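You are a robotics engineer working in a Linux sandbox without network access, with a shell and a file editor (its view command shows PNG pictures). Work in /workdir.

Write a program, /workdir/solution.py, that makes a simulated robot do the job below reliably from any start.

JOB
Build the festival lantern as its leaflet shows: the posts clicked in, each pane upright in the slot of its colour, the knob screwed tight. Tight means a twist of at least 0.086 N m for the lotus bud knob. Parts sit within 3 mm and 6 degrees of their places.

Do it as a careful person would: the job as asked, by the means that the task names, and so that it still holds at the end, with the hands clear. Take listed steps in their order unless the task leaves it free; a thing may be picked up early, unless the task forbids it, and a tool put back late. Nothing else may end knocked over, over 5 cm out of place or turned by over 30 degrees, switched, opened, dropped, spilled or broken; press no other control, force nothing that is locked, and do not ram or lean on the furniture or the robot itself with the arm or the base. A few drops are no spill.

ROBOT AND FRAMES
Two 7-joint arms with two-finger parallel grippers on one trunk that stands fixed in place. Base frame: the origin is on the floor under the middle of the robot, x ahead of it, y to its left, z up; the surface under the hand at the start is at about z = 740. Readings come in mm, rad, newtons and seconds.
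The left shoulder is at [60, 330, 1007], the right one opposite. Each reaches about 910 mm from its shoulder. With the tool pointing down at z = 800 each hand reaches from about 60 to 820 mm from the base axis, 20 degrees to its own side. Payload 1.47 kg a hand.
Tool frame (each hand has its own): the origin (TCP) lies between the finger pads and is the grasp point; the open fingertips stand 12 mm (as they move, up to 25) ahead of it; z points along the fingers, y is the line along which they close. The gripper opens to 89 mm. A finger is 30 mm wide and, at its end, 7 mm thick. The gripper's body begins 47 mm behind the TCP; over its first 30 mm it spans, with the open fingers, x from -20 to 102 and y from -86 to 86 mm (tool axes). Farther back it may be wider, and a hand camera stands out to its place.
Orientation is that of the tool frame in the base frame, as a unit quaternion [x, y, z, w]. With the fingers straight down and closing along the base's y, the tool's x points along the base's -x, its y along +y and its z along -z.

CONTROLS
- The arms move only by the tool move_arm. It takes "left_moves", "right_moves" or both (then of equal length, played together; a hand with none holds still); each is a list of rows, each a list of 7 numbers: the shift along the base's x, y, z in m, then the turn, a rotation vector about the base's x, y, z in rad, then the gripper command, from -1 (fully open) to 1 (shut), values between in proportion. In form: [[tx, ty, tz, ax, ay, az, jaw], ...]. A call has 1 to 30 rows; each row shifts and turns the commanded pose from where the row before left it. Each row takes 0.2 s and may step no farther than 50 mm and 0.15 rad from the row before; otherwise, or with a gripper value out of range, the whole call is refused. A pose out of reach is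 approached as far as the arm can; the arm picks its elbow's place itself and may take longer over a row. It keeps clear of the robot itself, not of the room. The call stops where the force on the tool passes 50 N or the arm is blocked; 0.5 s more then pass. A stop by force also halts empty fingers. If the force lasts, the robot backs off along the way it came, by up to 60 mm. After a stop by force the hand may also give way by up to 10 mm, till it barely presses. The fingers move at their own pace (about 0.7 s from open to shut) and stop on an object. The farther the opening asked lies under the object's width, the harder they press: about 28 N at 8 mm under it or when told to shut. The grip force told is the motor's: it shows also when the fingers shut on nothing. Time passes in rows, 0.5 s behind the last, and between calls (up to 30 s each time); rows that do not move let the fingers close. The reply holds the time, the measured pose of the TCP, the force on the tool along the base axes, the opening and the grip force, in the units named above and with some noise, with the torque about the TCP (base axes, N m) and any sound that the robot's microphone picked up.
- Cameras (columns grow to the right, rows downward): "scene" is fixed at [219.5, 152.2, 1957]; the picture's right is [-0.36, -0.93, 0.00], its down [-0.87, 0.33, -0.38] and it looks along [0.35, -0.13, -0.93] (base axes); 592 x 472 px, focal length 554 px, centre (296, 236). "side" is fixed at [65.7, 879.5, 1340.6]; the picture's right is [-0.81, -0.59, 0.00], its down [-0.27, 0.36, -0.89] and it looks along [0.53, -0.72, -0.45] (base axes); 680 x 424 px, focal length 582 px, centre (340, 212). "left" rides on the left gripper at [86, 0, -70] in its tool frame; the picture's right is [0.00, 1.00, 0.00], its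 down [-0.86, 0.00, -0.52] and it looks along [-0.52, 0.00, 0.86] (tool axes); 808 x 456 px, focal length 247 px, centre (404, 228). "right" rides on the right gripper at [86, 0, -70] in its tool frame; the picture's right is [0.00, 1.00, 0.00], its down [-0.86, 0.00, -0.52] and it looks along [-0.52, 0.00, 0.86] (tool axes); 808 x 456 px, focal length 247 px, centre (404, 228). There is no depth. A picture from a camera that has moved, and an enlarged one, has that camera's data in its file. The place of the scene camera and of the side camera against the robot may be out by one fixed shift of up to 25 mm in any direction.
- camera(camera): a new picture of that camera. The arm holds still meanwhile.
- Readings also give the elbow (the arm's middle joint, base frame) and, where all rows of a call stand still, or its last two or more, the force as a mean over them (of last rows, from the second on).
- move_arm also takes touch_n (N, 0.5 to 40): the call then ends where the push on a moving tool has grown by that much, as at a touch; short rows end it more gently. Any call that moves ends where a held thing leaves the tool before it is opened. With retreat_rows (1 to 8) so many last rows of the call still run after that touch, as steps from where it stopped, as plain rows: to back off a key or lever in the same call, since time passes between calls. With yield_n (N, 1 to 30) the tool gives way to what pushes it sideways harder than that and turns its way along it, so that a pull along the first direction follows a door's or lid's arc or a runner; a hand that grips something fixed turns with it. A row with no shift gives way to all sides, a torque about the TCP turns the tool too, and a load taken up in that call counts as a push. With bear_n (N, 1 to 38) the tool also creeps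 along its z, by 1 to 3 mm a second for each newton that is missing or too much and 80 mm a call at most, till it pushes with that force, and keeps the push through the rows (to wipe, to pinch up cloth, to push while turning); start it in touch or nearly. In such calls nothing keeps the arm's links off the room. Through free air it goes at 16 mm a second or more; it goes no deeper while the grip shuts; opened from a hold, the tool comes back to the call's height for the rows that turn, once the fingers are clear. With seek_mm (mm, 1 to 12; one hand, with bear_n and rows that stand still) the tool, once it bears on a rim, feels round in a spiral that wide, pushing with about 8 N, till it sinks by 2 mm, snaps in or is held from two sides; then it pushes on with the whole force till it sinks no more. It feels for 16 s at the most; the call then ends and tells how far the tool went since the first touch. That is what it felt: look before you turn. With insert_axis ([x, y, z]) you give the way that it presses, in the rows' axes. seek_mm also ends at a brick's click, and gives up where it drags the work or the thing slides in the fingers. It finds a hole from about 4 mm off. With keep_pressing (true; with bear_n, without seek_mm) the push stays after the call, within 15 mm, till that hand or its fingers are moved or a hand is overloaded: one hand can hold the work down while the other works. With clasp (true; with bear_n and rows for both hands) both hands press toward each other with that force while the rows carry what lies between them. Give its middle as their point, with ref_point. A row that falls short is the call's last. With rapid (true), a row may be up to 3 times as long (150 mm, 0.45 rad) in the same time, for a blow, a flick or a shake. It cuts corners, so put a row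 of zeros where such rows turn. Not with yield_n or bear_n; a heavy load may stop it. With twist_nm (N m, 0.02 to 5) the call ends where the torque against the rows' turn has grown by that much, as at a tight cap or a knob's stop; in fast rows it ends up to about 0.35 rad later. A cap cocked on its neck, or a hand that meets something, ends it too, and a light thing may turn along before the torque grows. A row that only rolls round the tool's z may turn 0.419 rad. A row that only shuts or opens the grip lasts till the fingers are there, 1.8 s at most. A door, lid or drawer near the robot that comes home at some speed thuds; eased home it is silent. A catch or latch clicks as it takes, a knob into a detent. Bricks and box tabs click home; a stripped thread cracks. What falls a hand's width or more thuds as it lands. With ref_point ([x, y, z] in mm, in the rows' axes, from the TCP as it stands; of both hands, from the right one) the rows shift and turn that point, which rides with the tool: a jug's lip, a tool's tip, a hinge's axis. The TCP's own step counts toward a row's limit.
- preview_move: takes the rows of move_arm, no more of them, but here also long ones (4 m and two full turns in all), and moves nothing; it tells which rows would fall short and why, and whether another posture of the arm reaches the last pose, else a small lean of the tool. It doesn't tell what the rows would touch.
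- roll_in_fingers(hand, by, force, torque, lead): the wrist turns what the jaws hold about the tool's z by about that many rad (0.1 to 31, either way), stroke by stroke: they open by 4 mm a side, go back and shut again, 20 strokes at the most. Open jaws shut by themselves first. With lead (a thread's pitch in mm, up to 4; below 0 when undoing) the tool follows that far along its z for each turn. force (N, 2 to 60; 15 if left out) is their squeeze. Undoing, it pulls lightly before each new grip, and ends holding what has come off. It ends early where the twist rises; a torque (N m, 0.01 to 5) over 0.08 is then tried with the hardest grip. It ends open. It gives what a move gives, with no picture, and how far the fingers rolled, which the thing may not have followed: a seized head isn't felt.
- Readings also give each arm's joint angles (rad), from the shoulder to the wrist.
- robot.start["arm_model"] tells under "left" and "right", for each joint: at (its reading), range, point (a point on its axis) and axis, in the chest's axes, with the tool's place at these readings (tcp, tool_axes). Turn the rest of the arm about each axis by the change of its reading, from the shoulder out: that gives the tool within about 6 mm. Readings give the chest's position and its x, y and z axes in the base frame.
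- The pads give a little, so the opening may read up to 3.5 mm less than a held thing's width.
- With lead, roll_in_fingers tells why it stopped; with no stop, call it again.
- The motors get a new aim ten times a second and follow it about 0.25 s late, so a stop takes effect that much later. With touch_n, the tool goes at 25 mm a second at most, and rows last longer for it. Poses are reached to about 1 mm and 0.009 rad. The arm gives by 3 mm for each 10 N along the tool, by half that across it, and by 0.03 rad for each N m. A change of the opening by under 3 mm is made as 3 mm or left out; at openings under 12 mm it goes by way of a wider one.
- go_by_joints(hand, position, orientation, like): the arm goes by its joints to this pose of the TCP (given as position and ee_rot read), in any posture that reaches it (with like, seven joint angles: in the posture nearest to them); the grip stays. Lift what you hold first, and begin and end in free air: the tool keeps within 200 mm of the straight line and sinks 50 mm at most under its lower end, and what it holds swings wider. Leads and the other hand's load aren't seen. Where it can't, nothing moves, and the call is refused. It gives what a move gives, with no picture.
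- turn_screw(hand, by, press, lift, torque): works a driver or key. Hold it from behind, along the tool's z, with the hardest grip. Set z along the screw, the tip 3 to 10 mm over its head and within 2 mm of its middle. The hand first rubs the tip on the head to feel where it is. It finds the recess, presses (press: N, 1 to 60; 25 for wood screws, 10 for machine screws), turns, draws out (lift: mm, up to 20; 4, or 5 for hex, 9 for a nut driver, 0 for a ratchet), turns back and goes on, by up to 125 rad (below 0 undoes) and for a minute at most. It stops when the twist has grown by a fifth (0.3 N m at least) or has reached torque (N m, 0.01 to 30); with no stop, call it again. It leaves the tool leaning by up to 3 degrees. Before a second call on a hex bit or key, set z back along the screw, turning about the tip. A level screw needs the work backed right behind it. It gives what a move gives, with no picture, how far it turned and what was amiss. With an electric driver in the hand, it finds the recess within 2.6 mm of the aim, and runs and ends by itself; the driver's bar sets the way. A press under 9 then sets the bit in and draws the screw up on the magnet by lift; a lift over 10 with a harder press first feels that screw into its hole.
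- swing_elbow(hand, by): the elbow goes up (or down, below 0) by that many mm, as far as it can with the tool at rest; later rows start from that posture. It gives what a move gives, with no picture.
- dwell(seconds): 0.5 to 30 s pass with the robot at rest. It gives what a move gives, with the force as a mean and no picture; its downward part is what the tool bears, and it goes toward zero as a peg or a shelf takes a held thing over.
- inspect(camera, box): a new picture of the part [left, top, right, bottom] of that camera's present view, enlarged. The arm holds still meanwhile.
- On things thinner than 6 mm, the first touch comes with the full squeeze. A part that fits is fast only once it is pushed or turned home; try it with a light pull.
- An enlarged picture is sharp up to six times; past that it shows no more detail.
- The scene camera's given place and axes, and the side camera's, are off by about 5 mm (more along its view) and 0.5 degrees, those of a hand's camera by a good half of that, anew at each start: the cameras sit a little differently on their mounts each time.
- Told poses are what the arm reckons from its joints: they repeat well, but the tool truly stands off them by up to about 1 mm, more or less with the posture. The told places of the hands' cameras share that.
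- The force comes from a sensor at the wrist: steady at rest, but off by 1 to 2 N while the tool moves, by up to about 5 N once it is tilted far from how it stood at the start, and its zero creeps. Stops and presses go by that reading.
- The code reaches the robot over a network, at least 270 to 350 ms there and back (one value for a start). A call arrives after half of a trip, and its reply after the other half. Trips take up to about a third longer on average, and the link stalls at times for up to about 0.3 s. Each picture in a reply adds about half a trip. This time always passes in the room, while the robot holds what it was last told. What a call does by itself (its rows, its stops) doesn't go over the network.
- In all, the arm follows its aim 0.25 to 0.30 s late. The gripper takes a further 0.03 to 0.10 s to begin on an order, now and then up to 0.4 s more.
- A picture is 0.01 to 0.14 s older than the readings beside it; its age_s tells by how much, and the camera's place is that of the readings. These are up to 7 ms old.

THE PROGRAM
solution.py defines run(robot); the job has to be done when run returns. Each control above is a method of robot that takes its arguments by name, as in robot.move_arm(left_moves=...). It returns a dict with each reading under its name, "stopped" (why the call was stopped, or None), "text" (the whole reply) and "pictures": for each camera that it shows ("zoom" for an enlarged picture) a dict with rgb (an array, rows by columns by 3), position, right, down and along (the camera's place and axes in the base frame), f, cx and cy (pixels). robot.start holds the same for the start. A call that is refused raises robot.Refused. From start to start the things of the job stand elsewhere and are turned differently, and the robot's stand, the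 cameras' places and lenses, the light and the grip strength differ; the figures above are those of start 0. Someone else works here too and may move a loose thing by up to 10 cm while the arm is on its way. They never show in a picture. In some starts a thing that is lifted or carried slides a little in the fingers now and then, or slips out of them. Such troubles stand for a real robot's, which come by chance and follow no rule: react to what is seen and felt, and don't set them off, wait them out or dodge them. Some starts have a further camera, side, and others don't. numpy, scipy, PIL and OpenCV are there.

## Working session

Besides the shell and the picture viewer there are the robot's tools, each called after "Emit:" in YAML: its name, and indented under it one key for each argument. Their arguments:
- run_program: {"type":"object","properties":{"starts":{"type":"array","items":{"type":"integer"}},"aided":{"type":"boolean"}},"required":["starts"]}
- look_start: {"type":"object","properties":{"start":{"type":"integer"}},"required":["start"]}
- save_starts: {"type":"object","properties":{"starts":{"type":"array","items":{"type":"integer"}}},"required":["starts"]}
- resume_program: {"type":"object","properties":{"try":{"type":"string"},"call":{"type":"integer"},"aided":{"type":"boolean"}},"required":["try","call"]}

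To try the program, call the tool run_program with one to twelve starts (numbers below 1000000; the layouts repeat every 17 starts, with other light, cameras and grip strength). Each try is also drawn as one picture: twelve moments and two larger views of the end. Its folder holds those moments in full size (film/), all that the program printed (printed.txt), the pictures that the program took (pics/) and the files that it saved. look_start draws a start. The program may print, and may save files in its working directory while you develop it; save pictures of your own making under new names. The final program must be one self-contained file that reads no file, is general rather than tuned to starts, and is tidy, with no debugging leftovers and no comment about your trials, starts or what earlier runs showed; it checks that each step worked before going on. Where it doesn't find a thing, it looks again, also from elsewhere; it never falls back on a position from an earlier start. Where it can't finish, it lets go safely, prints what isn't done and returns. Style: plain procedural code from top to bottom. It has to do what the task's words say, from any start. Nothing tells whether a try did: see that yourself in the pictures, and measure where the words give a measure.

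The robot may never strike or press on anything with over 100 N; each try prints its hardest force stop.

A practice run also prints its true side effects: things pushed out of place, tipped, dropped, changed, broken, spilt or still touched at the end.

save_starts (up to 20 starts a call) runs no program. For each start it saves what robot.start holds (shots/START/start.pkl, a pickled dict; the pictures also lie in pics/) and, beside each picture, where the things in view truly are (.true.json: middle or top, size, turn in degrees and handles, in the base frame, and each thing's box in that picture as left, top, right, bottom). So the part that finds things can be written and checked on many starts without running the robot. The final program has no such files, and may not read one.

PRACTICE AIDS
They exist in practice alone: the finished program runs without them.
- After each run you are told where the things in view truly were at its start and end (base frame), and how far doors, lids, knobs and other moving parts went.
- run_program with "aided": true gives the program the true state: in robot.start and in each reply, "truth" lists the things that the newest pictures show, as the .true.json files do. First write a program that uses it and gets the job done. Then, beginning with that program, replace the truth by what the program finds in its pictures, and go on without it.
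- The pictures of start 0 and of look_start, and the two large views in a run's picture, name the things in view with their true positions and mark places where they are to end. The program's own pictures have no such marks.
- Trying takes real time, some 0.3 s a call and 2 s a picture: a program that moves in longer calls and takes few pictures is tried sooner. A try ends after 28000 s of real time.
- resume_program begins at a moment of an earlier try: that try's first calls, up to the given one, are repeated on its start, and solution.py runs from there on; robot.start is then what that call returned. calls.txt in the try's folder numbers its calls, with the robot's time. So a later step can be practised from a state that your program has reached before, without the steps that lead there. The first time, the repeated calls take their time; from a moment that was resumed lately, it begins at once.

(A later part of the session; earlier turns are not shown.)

```bash
cd /workdir && wc -l src/*.py && ls
```

```text
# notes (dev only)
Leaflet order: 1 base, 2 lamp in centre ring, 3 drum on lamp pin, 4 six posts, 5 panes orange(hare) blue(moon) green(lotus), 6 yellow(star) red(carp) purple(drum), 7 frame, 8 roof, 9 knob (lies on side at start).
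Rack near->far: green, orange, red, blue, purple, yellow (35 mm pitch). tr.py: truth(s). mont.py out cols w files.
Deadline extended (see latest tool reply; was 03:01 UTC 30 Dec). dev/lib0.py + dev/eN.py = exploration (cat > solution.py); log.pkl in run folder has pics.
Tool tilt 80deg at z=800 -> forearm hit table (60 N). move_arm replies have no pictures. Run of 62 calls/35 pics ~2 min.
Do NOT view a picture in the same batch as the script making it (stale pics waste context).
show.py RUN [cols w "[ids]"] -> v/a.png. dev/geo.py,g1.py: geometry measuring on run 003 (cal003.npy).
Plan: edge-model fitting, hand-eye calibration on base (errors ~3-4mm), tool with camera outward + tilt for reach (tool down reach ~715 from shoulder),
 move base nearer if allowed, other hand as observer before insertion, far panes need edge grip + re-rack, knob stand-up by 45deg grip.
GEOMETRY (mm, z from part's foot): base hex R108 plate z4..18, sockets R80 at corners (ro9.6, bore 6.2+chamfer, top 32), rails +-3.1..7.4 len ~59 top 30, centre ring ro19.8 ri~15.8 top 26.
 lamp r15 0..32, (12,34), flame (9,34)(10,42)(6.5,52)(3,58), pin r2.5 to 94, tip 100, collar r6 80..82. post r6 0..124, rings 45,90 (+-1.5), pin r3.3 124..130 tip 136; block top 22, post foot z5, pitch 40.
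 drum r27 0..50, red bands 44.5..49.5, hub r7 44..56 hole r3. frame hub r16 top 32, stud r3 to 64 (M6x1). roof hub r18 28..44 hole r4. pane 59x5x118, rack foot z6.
Run 004 (start 1): base is loose (5 N), lifted by centre ring (TCP z 783.5, w 39) and moved 115 mm: NO side effect. Lamp placed OK (foot z 758). 
 Deltas seem relative to last COMMANDED pose (track it); each move has ~0.6mm/0.2deg random error, joints have deadband. Arm gets stuck in bad postures (joint 6/7 limit) -> need own IK + go_by_joints.
 Drum at 887,-209 with tilt 45: 'arm is stretched'. Posts pressed with 30N seek: z mid 827 (foot 759), no click told yet.
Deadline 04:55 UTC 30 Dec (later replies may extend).
  112 src/10_head.py
  224 src/20_shapes.py
  145 src/30_arm.py
  410 src/40_vision.py
  135 src/50_find.py
  199 src/55_survey.py
  191 src/60_move.py
  201 src/70_plan.py
  324 src/80_handle.py
  107 src/90_job.py
 2048 total
__pycache__
build.sh
data
dev
lg.sh
mk.sh
mont.py
pics
runs
shots
show.py
solution.py
src
start0
tr.py
v
```

```bash
cd /workdir && cat src/10_head.py src/20_shapes.py src/30_arm.py
```

```text
"""Builds the festival lantern in the order of its leaflet.

Lengths are in mm and angles in rad. A pose is a pair (position, axes). Each thing is found by
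fitting its known shape to the pictures, and is looked at again before it is taken or joined.
"""
import itertools
import math

import cv2
import numpy as np
from scipy.optimize import least_squares, linear_sum_assignment
from scipy.spatial import ConvexHull, cKDTree
from scipy.spatial.transform import Rotation

HANDS = ("left", "right")
SIDE = {"left": 1.0, "right": -1.0}
TABLE = 740.0
OPEN = 89.0
DEG = math.pi / 180
UP = np.array([0.0, 0.0, 1.0])
LEVEL = np.eye(3)
ORIGIN = (np.zeros(3), LEVEL)
SITE = np.array([510.0, 0.0, TABLE])   # where both hands reach all round the lantern
PANE_ORDER = ("orange", "blue", "green", "yellow", "red", "purple")

STATE = {}    # the robot, its latest readings, its aims and the cameras' corrections
THINGS = {}   # every thing on the table by name


# ---------------------------------------------------------------- vectors and poses

def vec(*numbers):
    return np.array(numbers, float)


def norm(vector):
    return np.linalg.norm(vector, axis=-1)


def unit(vector):
    return vector / np.maximum(norm(vector), 1e-9)[..., None]


def wrap(angle, period=2 * math.pi):
    return (angle + period / 2) % period - period / 2


def heading(vector):
    return math.atan2(vector[1], vector[0])


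def turn(rotation_vector):
    return Rotation.from_rotvec(rotation_vector).as_matrix()


def turn_of(axes):
    return Rotation.from_matrix(axes).as_rotvec()


def spin(angle):
    """A turn about z."""
    c, s = math.cos(angle), math.sin(angle)
    return np.array([[c, -s, 0], [s, c, 0], [0, 0, 1]])


def align(start, end):
    """The smallest turn that takes one direction to another."""
    axis = np.cross(start, end)
    return turn(unit(axis) * math.atan2(norm(axis), start @ end))


def tool_axes(yaw, tilt=0.0):
    """A tool that points down and, by its tilt, toward the yaw; the camera is on that side."""
    c, s = math.cos(tilt), math.sin(tilt)
    return spin(yaw) @ np.array([[c, 0, s], [0, -1, 0], [s, 0, -c]])


def compose(outer, inner):
    return outer[0] + outer[1] @ inner[0], outer[1] @ inner[1]


def invert(pose):
    return -pose[0] @ pose[1], pose[1].T


def carry(pose, points):
    return points @ pose[1].T + pose[0]


def shifted(pose, shift):
    return pose[0] + shift, pose[1]


def pivoted(pose, rotation, point):
    return point + rotation @ (pose[0] - point), rotation @ pose[1]


def span(reach, step):
    """Even steps from -reach to reach, with zero among them."""
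    count = int(math.ceil(reach / step - 1e-6))
    return np.arange(-count, count + 1) * (reach / max(count, 1))


def grid(*ranges):
    return np.array(list(itertools.product(*ranges)), float)


def thinned(count, most):
    """Indices of at most so many items, spread evenly."""
    return np.linspace(0, count - 1, min(count, most)).round().astype(int)


# ---------------------------------------------------------------- the shapes of the things

# Each colour is a stretch of log(red / green), log(green / blue), from dull to strong.
COLOURS = {
    "lacquer": (0.55, 0.0, 1.1, 0.2), "silk": (0.22, 0.7, 0.33, 1.35),
    "bamboo": (0.17, 0.5, 0.33, 0.8), "gold": (0.22, 0.85, 0.45, 1.45),
    "flame": (0.3, 0.8, 0.55, 1.3), "pink": (0.5, -0.25, 0.85, -0.4),
    "white": (0.02, 0.04, 0.11, 0.2), "orange": (0.5, 0.7, 0.72, 0.95),
    "blue": (-0.3, -0.3, -0.5, -0.45), "green": (-0.35, 0.55, -0.65, 0.85),
    "yellow": (0.12, 0.9, 0.22, 1.35), "red": (0.85, 0.1, 1.25, 0.25),
    "purple": (0.3, -0.45, 0.5, -0.7), "wood": (0.22, 0.28, 0.3, 0.42),
}
COLOUR_NAMES = list(COLOURS) + ["dyed"]
PLATE = 18.0        # the base's top face
POST_RING = 80.0    # the posts' distance from the middle
SLOT_RING = 69.3    # the slots' distance from the middle
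SHAPES = {}


def new_shape(kind, fold):
    """A shape looks the same after a turn of 1 / fold about its z; with fold 0, after any."""
    SHAPES[kind] = {"fold": fold, "solids": [], "dots": [], "edges": [], "rods": []}
    return SHAPES[kind]


def ring_of(radius, z, count=6, at=(0, 0), first=0.0):
    angles = first + np.arange(count) * 2 * math.pi / count
    return np.c_[at[0] + radius * np.cos(angles), at[1] + radius * np.sin(angles), [z] * count]


def add_solid(shape, corners, colour):
    """A convex piece: its planes hide what is behind it, its dots are its coloured skin."""
    hull = ConvexHull(corners)
    shape["solids"].append(np.unique(hull.equations.round(4), axis=0))
    for (a, b, c), plane in zip(corners[hull.simplices], hull.equations):
        a, b, c = min((a, b, c), (b, c, a), (c, a, b), key=lambda t: norm(t[1] - t[2]))
        parts = [int(norm(side) / 2.5) + 1 for side in (b - a, c - b)]
        u, v = grid(*[(np.arange(n) + 0.5) / n for n in parts]).T
        points = a + np.outer(u, b - a) + np.outer(u * v, c - b)
        shape["dots"].append(np.c_[points, np.tile([*plane[:3], COLOUR_NAMES.index(colour)],
                                                   (len(points), 1))])


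def add_line(shape, start, end):
    count = int(norm(end - start) / 2) + 1
    points = start + np.outer((np.arange(count) + 0.5) / count, end - start)
    shape["edges"].append(np.c_[points, np.tile(unit(end - start), (count, 1))])


def add_ring(shape, radius, z, at=(0, 0)):
    count = int(radius * 3.5) + 10
    shape["edges"].append(np.c_[ring_of(radius, z, count, at),
                                ring_of(1, 0, count, first=math.pi / 2)])


def add_prism(shape, top, bottom, colour, sides=None):
    """A solid between two like polygons, with the edges of all its sides or of those named."""
    add_solid(shape, np.r_[top, bottom], colour)
    for k in range(len(top)) if sides is None else sides:
        add_line(shape, top[k - 1], top[k])
        add_line(shape, bottom[k - 1], bottom[k])
        if sides is None:
            add_line(shape, top[k], bottom[k])


def add_box(shape, xs, ys, zs, colour, angle=0.0, sides=None):
    """A box turned about z; its sides 1 and 3 run along x, 0 and 2 along y."""
    faces = [grid(xs, ys, [z])[[0, 2, 3, 1]] @ spin(angle).T for z in zs]
    add_prism(shape, faces[1], faces[0], colour, sides)


def add_round(shape, profile, colour, at=(0, 0), rings=()):
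    """A convex turned piece from its (radius, z) pairs; those named in rings show as edges."""
    add_solid(shape, np.vstack([ring_of(r, z, 10, at) for r, z in profile]), colour)
    for (r0, z0), (r1, z1) in zip(profile, profile[1:]):
        count = int((z1 - z0) / 1.5) + 1
        for t in (np.arange(count) + 0.5) / count:
            shape["rods"].append([*at, z0 + t * (z1 - z0), r0 + t * (r1 - r0),
                                  (r1 - r0) / (z1 - z0)])
    for k in rings:
        add_ring(shape, *profile[k], at)


def draw_base():
    shape = new_shape("base", 6)
    add_prism(shape, ring_of(107.6, PLATE), ring_of(107.6, 4), "lacquer")
    add_round(shape, [(19.8, PLATE), (19.8, 25.6)], "gold", rings=[1])
    add_ring(shape, 16.2, 25.6)
    for k, corner in enumerate(ring_of(POST_RING, 0)):
        add_round(shape, [(9.6, PLATE), (9.6, 31.6)], "gold", corner[:2], [1])
        add_ring(shape, 7.0, 31.6, corner[:2])
        for near, far in ((-7.4, -3.1), (3.1, 7.4)):
            add_box(shape, (SLOT_RING + near, SLOT_RING + far), (-29.5, 29.5), (PLATE, 29.8),
                    "dyed", (60 * k + 30) * DEG, [0, 2])


def draw_small_parts():
    shape = new_shape("lamp", 0)
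    add_round(shape, [(15, 0), (15, 32), (12, 34)], "white", rings=[0, 1])
    add_round(shape, [(9, 34), (10, 42), (6.5, 52), (3, 58)], "flame", rings=[0])
    add_round(shape, [(2.5, 58), (2.5, 94), (0.6, 100)], "white")
    add_round(shape, [(6, 80), (6, 82)], "white", rings=[1])
    shape = new_shape("drum", 0)
    add_round(shape, [(27, 0), (27, 48)], "white", rings=[0])
    add_round(shape, [(27, 48), (27, 50)], "gold", rings=[1])
    add_round(shape, [(7, 50), (7, 56)], "gold", rings=[1])
    for radius, z in ((27, 5.5), (27, 44.5), (3, 56)):
        add_ring(shape, radius, z)
    shape = new_shape("post", 0)
    add_round(shape, [(6, 0), (6, 124)], "bamboo", rings=[0, 1])
    add_round(shape, [(3.3, 124), (3.3, 130), (0.9, 136)], "gold", rings=[2])
    for z in (43.5, 46.5, 88.5, 91.5):
        add_ring(shape, 6.1, z)
    add_box(new_shape("pane", 2), (-29.5, 29.5), (-2.5, 2.5), (0, 118), "dyed")
    shape = new_shape("knob", 0)
    add_round(shape, [(12, 0), (12, 13.5)], "pink", rings=[0, 1])
    add_round(shape, [(12, 13.5), (13.3, 19.3), (12.2, 27), (7.4, 34), (1.2, 40)], "pink")


def draw_top():
    shape = new_shape("frame", 6)
    add_round(shape, [(16, 0), (16, 32)], "lacquer", rings=[1])
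    add_round(shape, [(3, 32), (3, 64)], "white", rings=[0, 1])
    for k, corner in enumerate(ring_of(POST_RING, 0)):
        add_round(shape, [(9.5, 0), (9.5, 6)], "lacquer", corner[:2], [1])
        add_ring(shape, 4.3, 6, corner[:2])
        add_box(shape, (64.3, 74.3), (-32, 32), (0, 6), "lacquer", (60 * k + 30) * DEG, [0, 2])
        add_box(shape, (16, 64.3), (-4, 4), (0, 6), "lacquer", (60 * k + 30) * DEG, [1, 3])
    shape = new_shape("roof", 6)
    eaves, crown = ring_of(104, 2), ring_of(18, 28)
    add_solid(shape, np.r_[eaves - 2 * UP, eaves, crown], "silk")
    add_round(shape, [(18, 28), (18, 44)], "lacquer", rings=[1])
    add_ring(shape, 4, 44)
    for k in range(6):
        add_line(shape, eaves[k - 1], eaves[k])
        for aside in (-1.5, 1.5):
            shift = spin(60 * k * DEG) @ vec(0, aside, 1.5)
            add_line(shape, crown[k] + shift, eaves[k] + shift)


def draw_holders():
    add_box(new_shape("block", 2), (-58, 58), (-38, 38), (0, 22), "bamboo")
    shape = new_shape("rack", 2)
    add_box(shape, (-35, 35), (-105, 105), (0, 6), "bamboo")
    for y in grid(span(87.5, 17.5)[::2], (-5.6, 5.6)).sum(1):
        add_box(shape, (-35, 35), (y - 2.2, y + 2.2), (6, 22), "bamboo", sides=[1, 3])
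    board = np.array([[0, -212, 4], [0, 212, 4], [159, 212, 256], [159, -212, 256]], float)
    add_prism(new_shape("leaflet", 1), board, board + vec(3, 0, -2), "white")


def draw_shapes():
    """Draws every shape and packs it into arrays."""
    draw_base()
    draw_small_parts()
    draw_top()
    draw_holders()
    for shape in SHAPES.values():
        most = max(len(planes) for planes in shape["solids"])
        solids = np.array([np.resize(planes, (most, 4)) for planes in shape["solids"]])
        dots = np.vstack(shape["dots"])
        cells = np.c_[dots[:, :3] / 3, dots[:, 3:6]].round()
        dots = dots[np.unique(cells, axis=0, return_index=True)[1]]
        for planes in solids:
            dots = dots[((dots[:, :3] + dots[:, 3:6]) @ planes[:, :3].T + planes[:, 3]).max(1) > 0]
        spacing = max(3, np.ptp(dots[:, :3], axis=0).max() / 50)
        skin = dots[np.unique((dots[:, :3] / spacing).round(), axis=0, return_index=True)[1], :3]
        middle = (skin.min(0) + skin.max(0)) / 2
        shape.update(solids=solids, dots=np.random.default_rng(0).permutation(dots), skin=skin,
                     edges=np.vstack(shape["edges"]), rods=np.reshape(shape["rods"], (-1, 5)),
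                     middle=middle, radius=norm(skin - middle).max() + 2)


# ---------------------------------------------------------------- the things

def add_thing(name, kind, pose=ORIGIN, host=None, colour=None):
    """A thing counts as lost till it is seen. Its host is the thing or hand that carries it."""
    THINGS[name] = {"name": name, "kind": kind, "shape": SHAPES[kind], "pose": pose,
                    "host": host, "colour": colour, "lost": True, "failures": []}
    return THINGS[name]


def riders(name):
    return [thing for thing in THINGS.values() if thing["host"] == name]


def family(thing):
    """The thing with all that it carries."""
    return [thing] + [member for rider in riders(thing["name"]) for member in family(rider)]


def firm_family(thing):
    """The same without the panes that it carries, for they may tip at any time."""
    return [member for member in family(thing) if member is thing or member["kind"] != "pane"]


def set_pose(thing, pose):
    change = compose(pose, invert(thing["pose"]))
    for member in family(thing):
        position, axes = compose(change, member["pose"])
        member["pose"] = position, Rotation.from_matrix(axes).as_matrix()


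def known_things(without=()):
    names = [thing["name"] for thing in without]
    return [thing for thing in THINGS.values() if not thing["lost"] and thing["name"] not in names]


def of_kind(kind):
    return [thing for thing in THINGS.values() if thing["kind"] == kind]


def middle_of(thing):
    return carry(thing["pose"], thing["shape"]["middle"])


def skin_of(things):
    return np.vstack([carry(thing["pose"], thing["shape"]["skin"]) for thing in things]
                     + [np.zeros((0, 3))])


def is_upright(pose):
    return pose[1][2, 2] > 0.9


# ---------------------------------------------------------------- the arms' reach and bulk

def tool_pose(hand):
    return vec(*STATE[hand + "_position"]), Rotation.from_quat(STATE[hand + "_ee_rot"]).as_matrix()


def other_hand(hand):
    return HANDS[1 - HANDS.index(hand)]


def shoulder(hand):
    return STATE["model"][hand]["point"][0]


def read_arm_model(start):
    """Brings the arms' joints from the chest's axes into the base frame."""
    chest = vec(*start["chest position"]), np.array(start["chest axes"], float).T
    STATE["model"] = {}
    for hand in HANDS:
        told = {key: np.array(value, float) for key, value in start["arm_model"][hand].items()}
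        STATE["model"][hand] = {
            "at": told["at"], "range": told["range"], "point": carry(chest, told["point"]),
            "axis": unit(told["axis"] @ chest[1].T),
            "tool": compose(chest, (told["tcp"], told["tool_axes"].T))}


def arm_links(hand, joints):
    """For rows of joint angles: the joints' points and axes, the tool's position and axes."""
    model = STATE["model"][hand]
    shift, axes = np.zeros((len(joints), 3)), np.tile(LEVEL, (len(joints), 1, 1))
    points, directions = [], []
    for point, axis, angle in zip(model["point"], model["axis"], (joints - model["at"]).T):
        points.append(shift + axes @ point)
        directions.append(axes @ axis)
        axes = axes @ turn(np.outer(angle, axis))
        shift = points[-1] - axes @ point
    return (np.stack(points, 1), np.stack(directions, 1),
            shift + axes @ model["tool"][0], axes @ model["tool"][1])


def split_axes(hand, pose):
    """The arm's bearing, the tool's lean as seen along that bearing, and its roll."""
    bearing = heading(pose[0] - 247 * pose[1][:, 2] - shoulder(hand))
    axes = spin(-bearing) @ pose[1]
    lean = align(-UP, axes[:, 2])
    return bearing, turn_of(lean), heading(lean.T @ axes[:, 0])


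def postures(hand, poses):
    """Joint angles with the elbow up for each pose, and the strain: over 1 it is out of reach."""
    model, side = STATE["model"][hand], SIDE[hand]
    positions, axes = np.array([p[0] for p in poses]), np.array([p[1] for p in poses])
    rest = []
    for pose in poses:
        bearing, lean, roll = split_axes(hand, pose)
        rest.append([-side * bearing, 0.5, 0, 1.6, 0, max(1.1 + lean[1], 0.3), side * roll])
    joints = np.array(rest)
    for _ in range(16):
        points, directions, position, now = arm_links(hand, joints)
        error = np.c_[(positions - position) / 300, turn_of(axes @ now.transpose(0, 2, 1))]
        jacobian = np.concatenate([np.cross(directions, position[:, None] - points) / 300,
                                   directions], 2) * vec(1, 1, 0.4, 1, 1, 1, 1)[:, None]
        step = jacobian @ np.linalg.solve(jacobian.transpose(0, 2, 1) @ jacobian
                                          + 0.001 * np.eye(6), error[..., None])
        step = step[..., 0] * vec(1, 1, 0.4, 1, 1, 1, 1)
        joints += step / np.maximum(np.abs(step).max(1, keepdims=True) / 0.4, 1)
        joints[:, 3] = np.maximum(joints[:, 3], 0.45)
    room = np.minimum(joints - model["range"][:, 0], model["range"][:, 1] - joints).min(1)
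    stretch = norm(points[:, 4] - points[:, 0])
    strain = np.max([(stretch - 545) / 100, (330 - stretch) / 100, (0.75 - room) / 0.55], 0)
    return joints, np.maximum(strain, 0) + 2 * (norm(error) > 0.006)


def arm_balls(hand, joints):
    """For rows of joint angles: the middles and radii of balls that cover forearm and wrist."""
    points, directions, position, axes = arm_links(hand, joints)
    elbow, wrist, outward = points[:, 3], points[:, 4], SIDE[hand] * directions[:, 5]
    middles = [elbow + t * (wrist - elbow) for t in np.linspace(0, 1, 7)]
    middles += [wrist + 62 * outward, wrist + 50 * outward + 0.2 * (elbow - wrist)]
    middles += [position - back * axes[:, :, 2] for back in (160, 200, 240, 275)]
    return np.stack(middles, 1), vec(62, 56, 52, 50, 48, 48, 48, 42, 42, 44, 45, 46, 46)


def fingertip(width):
    """How far the fingers' ends stand ahead of the TCP at this opening."""
    return math.sqrt(55 ** 2 - (width / 2 - 9) ** 2) - 30


def hand_boxes(width):
    """The lowest and highest corners of boxes in the tool frame that cover the gripper: four for
    the fingers' ends, four for their links, then the palm, the body and the camera."""
    half, tip, boxes = width / 2, fingertip(width), []
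    for thick, low, high in ((8, tip - 18, tip), (14, tip - 38, tip - 18),
                             (27, tip - 55, tip - 38), (53 - 0.12 * width, -80, tip - 55)):
        boxes.append([-15, half, low, 15, half + thick, high])
        boxes.append([-15, -half - thick, low, 15, -half, high])
    boxes += [[-22, -38, -80, 22, 38, -47], [-33, -42, -150, 33, 42, -77],
              [-58, -22, -122, -30, 22, -79], [20, -9, -135, 85, 9, -88],
              [76, -17, -102, 112, 17, -61]]
    return np.array(boxes, float).reshape(-1, 2, 3)


def obstacles(hand, without=(), parked=False):
    """What a hand must keep off: the things' skins and, unless it will be parked, the other arm."""
    clouds, other = [skin_of(known_things(without))], other_hand(hand)
    if not parked:
        middles, radii = arm_balls(other, np.array([STATE[other + "_joint angles"]]))
        around = unit(grid(*[(-1, -0.3, 0.3, 1)] * 3))
        clouds += [middle + (radius + 15) * around for middle, radius in zip(middles[0], radii)]
        clouds += [carry(tool_pose(other), grid(*np.linspace(*box, 3).T))
                   for box in hand_boxes(OPEN)]
    return cKDTree(np.vstack(clouds))


def hand_gap(tree, pose, width):
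    """The gripper's least distance from the obstacles, up to 40 mm."""
    near = tree.query_ball_point(carry(pose, vec(25, 0, -55)), 150)
    if not near:
        return 40.0
    points = carry(invert(pose), tree.data[near]).astype(np.float32)
    gap = 40.0
    for low, high in hand_boxes(width).astype(np.float32):
        outside = np.maximum(np.maximum(low - points, points - high), 0)
        gap = min(gap, math.sqrt(np.einsum("ij,ij->i", outside, outside).min()))
    return gap


def table_gaps(pose, width):
    """The heights over the table of the fingers' ends and of the rest of the gripper."""
    up = pose[1][2]
    lowest = pose[0][2] - TABLE + (hand_boxes(width) * up).min(1).sum(1)
    return lowest[:4].min(), lowest[4:].min()


def arm_gaps(tree, hand, joints):
    """For rows of joint angles: the arm's least distance from the obstacles and the table."""
    middles, radii = arm_balls(hand, joints)
    distance = np.minimum(tree.query(middles, distance_upper_bound=150)[0], middles[..., 2] - TABLE)
    return (distance - radii).min(1)


def load_gap(tree, points):
    return min(tree.query(points, distance_upper_bound=40)[0].min(), 40.0)
```

```bash
cd /workdir && cat src/40_vision.py
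```

```text
# ---------------------------------------------------------------- pictures

def camera_pose(picture):
    axes = np.array([picture["right"], picture["down"], picture["along"]], float).T
    return vec(*picture["position"]), Rotation.from_matrix(axes).as_matrix()


def make_view(camera, picture):
    """A picture with its camera's data, colour-balanced on the table's wood."""
    view = {"camera": camera, "told": camera_pose(picture), "error": ORIGIN, "f": picture["f"],
            "centre": vec(picture["cx"], picture["cy"]) - 0.5, "maps": {},
            "rgb": np.asarray(picture["rgb"], np.float32), **robot_in_view(camera)}
    if camera not in STATE["gains"]:
        table = grid(range(260, 1000, 12), range(-620, 620, 12), [TABLE])
        table = table[in_sight(view, table, [])]
        if len(table) > 50:
            wood = np.median(sample(view["rgb"], project(view, table)), axis=0)
            STATE["gains"][camera] = (vec(130, 98, 66) / wood).astype(np.float32)
    view["rgb"] = view["rgb"] * STATE["gains"].get(camera, 1)
    return view


def robot_in_view(camera):
    """The grippers as boxes and the arms as balls, for telling what they hide from a camera."""
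    grippers, balls = {}, np.zeros((0, 4))
    for hand in HANDS:
        boxes = hand_boxes(STATE[hand + "_width"])
        if hand == camera:
            boxes = boxes[:9]
        else:
            middles, radii = arm_balls(hand, np.array([STATE[hand + "_joint angles"]]))
            balls = np.r_[balls, np.c_[middles[0], radii + 10]]
        planes = [np.r_[np.c_[-LEVEL, low], np.c_[LEVEL, -high]] for low, high in boxes]
        grippers[hand] = np.array(planes), tool_pose(hand)
    return {"grippers": grippers, "balls": balls}


def eye_of(view):
    return compose(compose(view["told"], STATE["mounts"][view["camera"]]), view["error"])


def project(view, points):
    seen = carry(invert(eye_of(view)), points)
    return view["centre"] + view["f"] * seen[..., :2] / np.maximum(seen[..., 2:], 1)


def pixel_size(view, points):
    return np.maximum(carry(invert(eye_of(view)), points)[..., 2], 1) / view["f"]


def sample(image, pixels):
    """The image's values at any array of pixels; zero outside it."""
    flat = pixels.reshape(-1, 2).astype(np.float32)
    rows = np.resize(flat, (len(flat) // 1000 + 1, 1000, 2))
    values = cv2.remap(image, rows, None, cv2.INTER_LINEAR).reshape(-1, *image.shape[2:])
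    return values[:len(flat)].reshape(pixels.shape[:-1] + image.shape[2:])


def photo(camera, points=None):
    """A new view; with points, enlarged to the part that holds them. None if they are not in it."""
    if points is None:
        return make_view(camera, STATE["robot"].camera(camera=camera)["pictures"][camera])
    lens = lens_of(camera)
    size = vec(*lens["rgb"].shape[1::-1])
    pixels = project(lens, points)
    low, high = np.clip(pixels.min(0), 0, size), np.clip(pixels.max(0), 0, size)
    if (high - low).min() < 4:
        return None
    half = np.maximum((high - low) / 2 + 3, size / 12)
    box = np.r_[np.maximum((low + high) / 2 - half, 0), np.minimum((low + high) / 2 + half, size)]
    reply = STATE["robot"].inspect(camera=camera, box=[int(edge) for edge in box])
    return make_view(camera, reply["pictures"]["zoom"])


def lens_of(camera):
    """A camera's first view, moved to where the camera and the arms are now."""
    first = STATE["first views"][camera]
    if camera in HANDS:
        first = lens_at(first, tool_pose(camera))
    return dict(first, **robot_in_view(camera))


def lens_at(view, tool):
    """A hand's view as it would be with the tool at another pose."""
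    planes, pose = view["grippers"][view["camera"]]
    return dict(view, told=compose(tool, compose(invert(pose), view["told"])),
                grippers={**view["grippers"], view["camera"]: (planes, tool)})


def room_round(things, margin):
    """Points that enclose the things with a margin."""
    skin = skin_of(things)
    return (skin[thinned(len(skin), 300), None] + margin * np.r_[LEVEL, -LEVEL]).reshape(-1, 3)


# ---------------------------------------------------------------- what a camera can see

def behind(solids, pose, points, eye):
    """Which points are hidden from the eye by convex solids that stand at the pose."""
    points, eye = carry(invert(pose), points), carry(invert(pose), eye)
    at_point = (solids[..., :3] @ points.T + solids[..., 3:] + 0.3).astype(np.float32)
    at_eye = (solids[..., :3] @ eye + solids[..., 3] + 0.3).astype(np.float32)[..., None]
    crossing = at_point / (at_point - at_eye + 1e-6)
    enters = np.where(at_point > 0, np.where(at_eye > 0, 2, crossing), 0).max(1)
    leaves = np.where(at_eye > 0, crossing, 1).min(1)
    return (enters < leaves).any(0)


def passes_balls(balls, points, eye):
    """For each ball (middle, radius) and each point: whether the line of sight meets the ball."""
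    rays, middles = points - eye, balls[:, :3] - eye
    lengths, along = (rays * rays).sum(1), middles @ rays.T
    share = np.clip(along / lengths, 0, 1)
    gaps = (middles * middles).sum(1)[:, None] - 2 * share * along + share ** 2 * lengths
    return gaps < balls[:, 3:] ** 2


def in_picture(view, points):
    pixels = project(view, points)
    inside = ((pixels > 4) & (pixels < vec(*view["rgb"].shape[1::-1]) - 5)).all(1)
    return inside & (pixel_size(view, points) * view["f"] > 25)


def in_sight(view, points, things):
    """Which points lie in the picture and are hidden neither by the things nor by the robot."""
    eye = eye_of(view)[0]
    seen = in_picture(view, points) & ~passes_balls(view["balls"], points, eye).any(0)
    blocks = [(planes, tool, tool[0], 190) for planes, tool in view["grippers"].values()]
    blocks += [(thing["shape"]["solids"], thing["pose"], middle_of(thing), thing["shape"]["radius"])
               for thing in things]
    balls = np.reshape([[*middle, radius] for _, _, middle, radius in blocks], (-1, 4))
    for (solids, pose, _, _), near in zip(blocks, passes_balls(balls, points, eye)):
        near &= seen
        if near.any():
            seen[near] = ~behind(solids, pose, points[near], eye)
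    return seen


def with_others(view, things):
    """The things and all else that may hide them."""
    return things if view.get("alone") else things + known_things(things)


def outline(thing, eye):
    """Points with directions on the thing's edges and, as the eye sees them, its round sides."""
    shape, eye = thing["shape"], carry(invert(thing["pose"]), eye)
    middles, radius, slope = shape["rods"][:, :3], shape["rods"][:, 3], shape["rods"][:, 4]
    to_eye = eye - middles
    cosine = (radius + slope * to_eye[:, 2]) / np.maximum(norm(to_eye[:, :2]), 1e-6)
    edges = [shape["edges"]]
    for side in (-1, 1):
        angle = np.arctan2(to_eye[:, 1], to_eye[:, 0]) + side * np.arccos(np.clip(cosine, -1, 1))
        outward = np.c_[np.cos(angle), np.sin(angle), 0 * angle]
        edges.append(np.c_[middles + radius[:, None] * outward,
                           unit(slope[:, None] * outward + UP)][np.abs(cosine) < 0.9])
    edges = np.vstack(edges)
    return carry(thing["pose"], edges[:, :3]), edges[:, 3:] @ thing["pose"][1].T


def edges_in_sight(view, things, most):
    """Edge points that the view shows, with the normals of the planes through them and the eye."""
    eye = eye_of(view)[0]
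    points, directions = map(np.vstack, zip(*[outline(thing, eye) for thing in things]))
    normals = np.cross(directions, unit(points - eye))
    keep = np.flatnonzero((norm(normals) > 0.25) & in_picture(view, points))
    keep = keep[thinned(len(keep), 2 * most)]
    keep = keep[in_sight(view, points[keep], with_others(view, things))]
    keep = keep[thinned(len(keep), most)]
    return points[keep], unit(normals[keep])


def dots_in_sight(view, things, most):
    """Points of the things' skins that the view shows, with their colours' numbers."""
    rows, total = [], sum(len(thing["shape"]["dots"]) for thing in things)
    for thing in things:
        dots = thing["shape"]["dots"]
        dots = dots[:4 * most * len(dots) // total + 1]
        points, normals = carry(thing["pose"], dots[:, :3]), dots[:, 3:6] @ thing["pose"][1].T
        colours = dots[:, 6].copy()
        if thing["colour"]:
            colours[:] = COLOUR_NAMES.index(thing["colour"])
        facing = (normals * unit(eye_of(view)[0] - points)).sum(1) > 0.15
        rows.append(np.c_[points, colours][facing])
    rows = np.vstack(rows)
    rows = rows[in_sight(view, rows[:, :3], with_others(view, things))]
    rows = rows[thinned(len(rows), most)]
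    return rows[:, :3], rows[:, 3].astype(int)


def across_edges(view, normals):
    """The direction in the picture across each edge."""
    return unit((normals @ eye_of(view)[1])[:, :2])


# ---------------------------------------------------------------- colours and edges

def chroma(rgb):
    logs = np.log(rgb + 12)
    return logs[..., :2] - logs[..., 1:]


def colour_distance(tints, name):
    if name == "dyed":
        return np.min([colour_distance(tints, colour) for colour in PANE_ORDER], axis=0)
    dull, strong = np.reshape(COLOURS[name], (2, 2)).astype(np.float32)
    share = np.clip((tints - dull) @ (strong - dull) / norm(strong - dull) ** 2, 0, 1)
    return norm(tints - dull - share[..., None] * (strong - dull))


def likeness(tints, name):
    """From 0 to 1, how much these tints are of this colour rather than of the table's."""
    own, wood = (1 / (1 + (colour_distance(tints, n) / 0.12) ** 2) for n in (name, "wood"))
    if name == "wood":
        return own
    foreign = np.clip(1 - 2.5 * wood, 0, 1)
    return 0.8 * own ** 2 / (own ** 2 + wood ** 2 + 0.05) + 0.2 * foreign


def shrunk(image, factor):
    small = cv2.resize(image, None, fx=1 / factor, fy=1 / factor, interpolation=cv2.INTER_AREA)
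    return cv2.GaussianBlur(small, (0, 0), 0.6)


def scaled_map(view, name, shrink):
    """A colour's likeness, or the edges' doubled directions, in the view shrunk by a factor."""
    maps = view["maps"]
    if (name, shrink) not in maps and name == "edges":
        logs = np.log(shrunk(view["rgb"], shrink) + 25)
        across, down = cv2.Sobel(logs, -1, 1, 0) / 8, cv2.Sobel(logs, -1, 0, 1) / 8
        field = np.dstack([(across ** 2 - down ** 2).sum(2), (2 * across * down).sum(2)])
        maps[name, shrink] = cv2.GaussianBlur(field / (norm(field)[..., None] + 0.004), (0, 0), 0.5)
    elif (name, shrink) not in maps:
        first = 2 if shrink > 3 else 1
        if (name, -first) not in maps:
            maps[name, -first] = likeness(chroma(shrunk(view["rgb"], first)), name)
        maps[name, shrink] = shrunk(maps[name, -first].astype(np.float32), shrink / first)
    return maps[name, shrink]


def sample_map(view, name, shrink, pixels):
    return sample(scaled_map(view, name, shrink), (pixels + 0.5) / shrink - 0.5)


def edge_offsets(view, points, normals, reach):
    """How far, in mm across each edge, the picture shows it from its place; and if it does."""
    if "smooth" not in view["maps"]:
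        view["maps"]["smooth"] = np.log(cv2.GaussianBlur(view["rgb"], (0, 0), 0.8) + 25)
    pixels, across = project(view, points), across_edges(view, normals)
    size = pixel_size(view, points) * norm((normals @ eye_of(view)[1])[:, :2])
    width = np.maximum(reach / size, 1.2)
    steps = np.linspace(-2, 2, 33)
    line = pixels[:, None] + (width[:, None] * steps)[..., None] * across[:, None]
    slope = 0
    for aside in (-1.5, 0, 1.5):
        here = line + aside * (across[:, ::-1] * (1, -1))[:, None]
        half = (np.maximum(width / 8, 0.8)[:, None] * across)[:, None]
        slope = slope + (sample(view["maps"]["smooth"], here + half)
                         - sample(view["maps"]["smooth"], here - half)) / 3
    slope = norm(slope)
    before, middle, after = slope[:, :-2], slope[:, 1:-1], slope[:, 2:]
    peaks = (middle > before) & (middle >= after) & (middle > 0.03)
    merit = peaks * np.minimum(middle, 0.3) * np.exp(-steps[1:-1] ** 2)
    best = np.arange(len(points)), merit.argmax(1)
    fine = 0.5 * (before - after)[best] / np.minimum((before - 2 * middle + after)[best], -1e-6)
    return (steps[1:-1][best[1]] + np.clip(fine, -1, 1) / 8) * width * size, peaks[best]


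def evidence(things, views):
    """The shares of the things' edges and colours that the views bear out; the edges' count."""
    found, alike = [np.zeros(0)], [np.zeros(0)]
    for view in views:
        points, normals = edges_in_sight(view, things, 400)
        dots, colours = dots_in_sight(view, things, 200)
        if len(points) < 8 or not len(dots):
            continue
        offsets, seen = edge_offsets(view, points, normals, 1.0)
        found.append(seen & (np.abs(offsets) < 0.45 + 0.5 * pixel_size(view, points)))
        tints = chroma(sample(view["rgb"], project(view, dots)))
        alike += [likeness(tints[colours == c], COLOUR_NAMES[c]) for c in set(colours)]
    found, alike = np.concatenate(found), np.concatenate(alike)
    return (found.mean(), alike.mean(), len(found)) if len(found) else (0.0, 0.0, 0)


# ---------------------------------------------------------------- fitting shapes to pictures

def pivot_of(thing):
    """What a thing turns about: the finger pads, its foot in a holder, or else its middle."""
    if thing["host"] in HANDS:
        return carry(tool_pose(thing["host"]), vec(0, 0, 12))
    return thing["pose"][0] if thing["host"] else middle_of(thing)


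def surround(view, things, margin):
    """Points that the view shows just outside the things' outline."""
    skin, eye = skin_of(things), eye_of(view)
    seen = carry(invert(eye), skin[thinned(len(skin), 400)])
    depth = max(seen[:, 2].mean(), 1)
    flat = seen[:, :2] / np.maximum(seen[:, 2:], 1) * depth
    around = ring_of(1, 0, 24)[:, :2]
    farthest = flat[(around @ flat.T).argmax(1)] + margin * around
    farthest = np.r_[farthest, (farthest + np.roll(farthest, 1, 0)) / 2]
    return carry(eye, np.c_[farthest, np.full(48, depth)])


def sweep(thing, view, shifts, turns, step, most_dots, most_edges=0):
    """Scores the thing at each shift and each turn about its pivot."""
    start, pivot = thing["pose"], pivot_of(thing)
    members = family(thing) if step > 1.2 else firm_family(thing)
    shrink = max(1, int(step / pixel_size(view, middle_of(thing))))
    scores = np.zeros((len(turns), len(shifts)))
    for row, rotation in zip(scores, turns):
        set_pose(thing, pivoted(start, turn(rotation), pivot))
        dots, colours = dots_in_sight(view, members, most_dots)
        for colour in set(colours):
            pixels = project(view, dots[colours == colour] + shifts[:, None])
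            row += sample_map(view, COLOUR_NAMES[colour], shrink, pixels).sum(1) / (len(dots) + 5)
        if thing["host"] is None:
            pixels = project(view, surround(view, members, 3 + step) + shifts[:, None])
            row += 0.4 * (sample_map(view, "wood", shrink, pixels).mean(1) - 1)
        if most_edges:
            points, normals = edges_in_sight(view, members, most_edges)
            x, y = across_edges(view, normals).T
            field = sample_map(view, "edges", shrink, project(view, points + shifts[:, None]))
            row += (field * np.c_[x * x - y * y, 2 * x * y]).sum((1, 2)) / (len(points) + 10)
    set_pose(thing, start)
    return scores


def search(thing, views, reach, swing):
    """Moves a thing to its best place within the reach and swing, and gives the score.

    A resting thing moves in the table's plane, a held one in that of the finger pads."""
    radius, fold, axes = thing["shape"]["radius"], thing["shape"]["fold"], LEVEL
    if thing["host"] in HANDS:
        axes = tool_pose(thing["host"])[1][:, [2, 0, 1]]
    elif is_upright(thing["pose"]):
        swing = min(swing, math.pi / fold) if fold else 0.0
    finest = max(1.0, 0.7 * pixel_size(views[0], middle_of(thing)))
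    while True:
        step = max(reach / 11, swing * radius / 28, finest)
        shifts = grid(span(reach, step), span(reach, step), [0]) @ axes.T
        turns = np.outer(span(swing, 2 * step / radius), axes[:, 2])
        scores = np.mean([sweep(thing, view, shifts, turns, step, 150, 250) for view in views], 0)
        row, column = np.unravel_index(scores.argmax(), scores.shape)
        set_pose(thing, shifted(pivoted(thing["pose"], turn(turns[row]), pivot_of(thing)),
                                shifts[column]))
        if step <= finest:
            return scores.max()
        reach, swing = min(reach, 2 * step), min(swing, 4 * step / radius)


def freedom(shifts, turns, axes=LEVEL):
    """How far something may be off: mm along and degrees about these axes, as a weight matrix."""
    weights = np.zeros((6, 6))
    weights[:3, :3] = axes / np.square(shifts) @ axes.T
    weights[3:, 3:] = axes / np.square(np.multiply(turns, DEG)) @ axes.T
    return weights


def fit(views, free, reaches=(2.5, 1.5, 1.0, 0.7, 0.7)):
    """Fits things to the edges in the views by robust least squares.

    free lists (thing, pivot, freedom); each thing's riders go with it. Each view may be a little
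    off as well, the first hand's least. Gives the covariance of the things' poses."""
    weights = [weight for _, _, weight in free]
    for view in views:
        shift, angle = (0.8, 0.15) if view["camera"] in HANDS else (2.0, 0.1)
        if view["camera"] == views[0]["camera"] in HANDS:
            shift, angle = 0.1, 0.03
        weights.append(freedom([shift] * 3, [angle] * 3))
        view["error"] = ORIGIN
    prior = np.zeros((6 * len(weights), 6 * len(weights)))
    for k, weight in enumerate(weights):
        prior[6 * k:6 * k + 6, 6 * k:6 * k + 6] = weight
    pivots = [carry(invert(thing["pose"]), pivot) for thing, pivot, _ in free]
    moved = np.zeros(len(prior))
    for reach in reaches:
        matrix, pull = prior.copy(), -prior @ moved
        for (v, view), (k, (thing, _, _)) in itertools.product(enumerate(views), enumerate(free)):
            points, normals = edges_in_sight(view, firm_family(thing), 500)
            if len(points) < 8:
                continue
            offsets, seen = edge_offsets(view, points, normals, reach)
            eye, size = eye_of(view), pixel_size(view, points)
            rows = np.zeros((len(points), len(weights), 6))
            rows[:, k] = np.c_[normals, np.cross(points - carry(thing["pose"], pivots[k]), normals)]
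            rows[:, len(free) + v] = -np.c_[normals @ eye[1],
                                            np.cross(points - eye[0], normals) @ eye[1]]
            rows = rows.reshape(len(points), -1)
            trust = seen / (1 + (offsets / np.maximum(0.5 * reach, 0.5 * size)) ** 2)
            trust *= min(0.5, 60 / len(points)) / (0.2 ** 2 + (0.4 * size) ** 2)
            matrix += rows.T * trust @ rows
            pull += rows.T @ (trust * offsets)
        step = np.linalg.solve(matrix, pull)
        moved += step
        changes = [(change[:3], turn(change[3:])) for change in step.reshape(-1, 6)]
        for (thing, _, _), pivot, (shift, rotation) in zip(free, pivots, changes):
            pose = pivoted(thing["pose"], rotation, carry(thing["pose"], pivot))
            set_pose(thing, shifted(pose, shift))
        for view, change in zip(views, changes[len(free):]):
            view["error"] = compose(view["error"], change)
    return np.linalg.inv(matrix)[:6 * len(free), :6 * len(free)]


def resting(thing):
    """A thing that is free only to shift and turn on what it stands on, as fit takes it."""
    yaw = 0.01 if is_upright(thing["pose"]) and not thing["shape"]["fold"] else 8
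    return thing, middle_of(thing), freedom([6, 6, 0.3], [0.08, 0.08, yaw])
```

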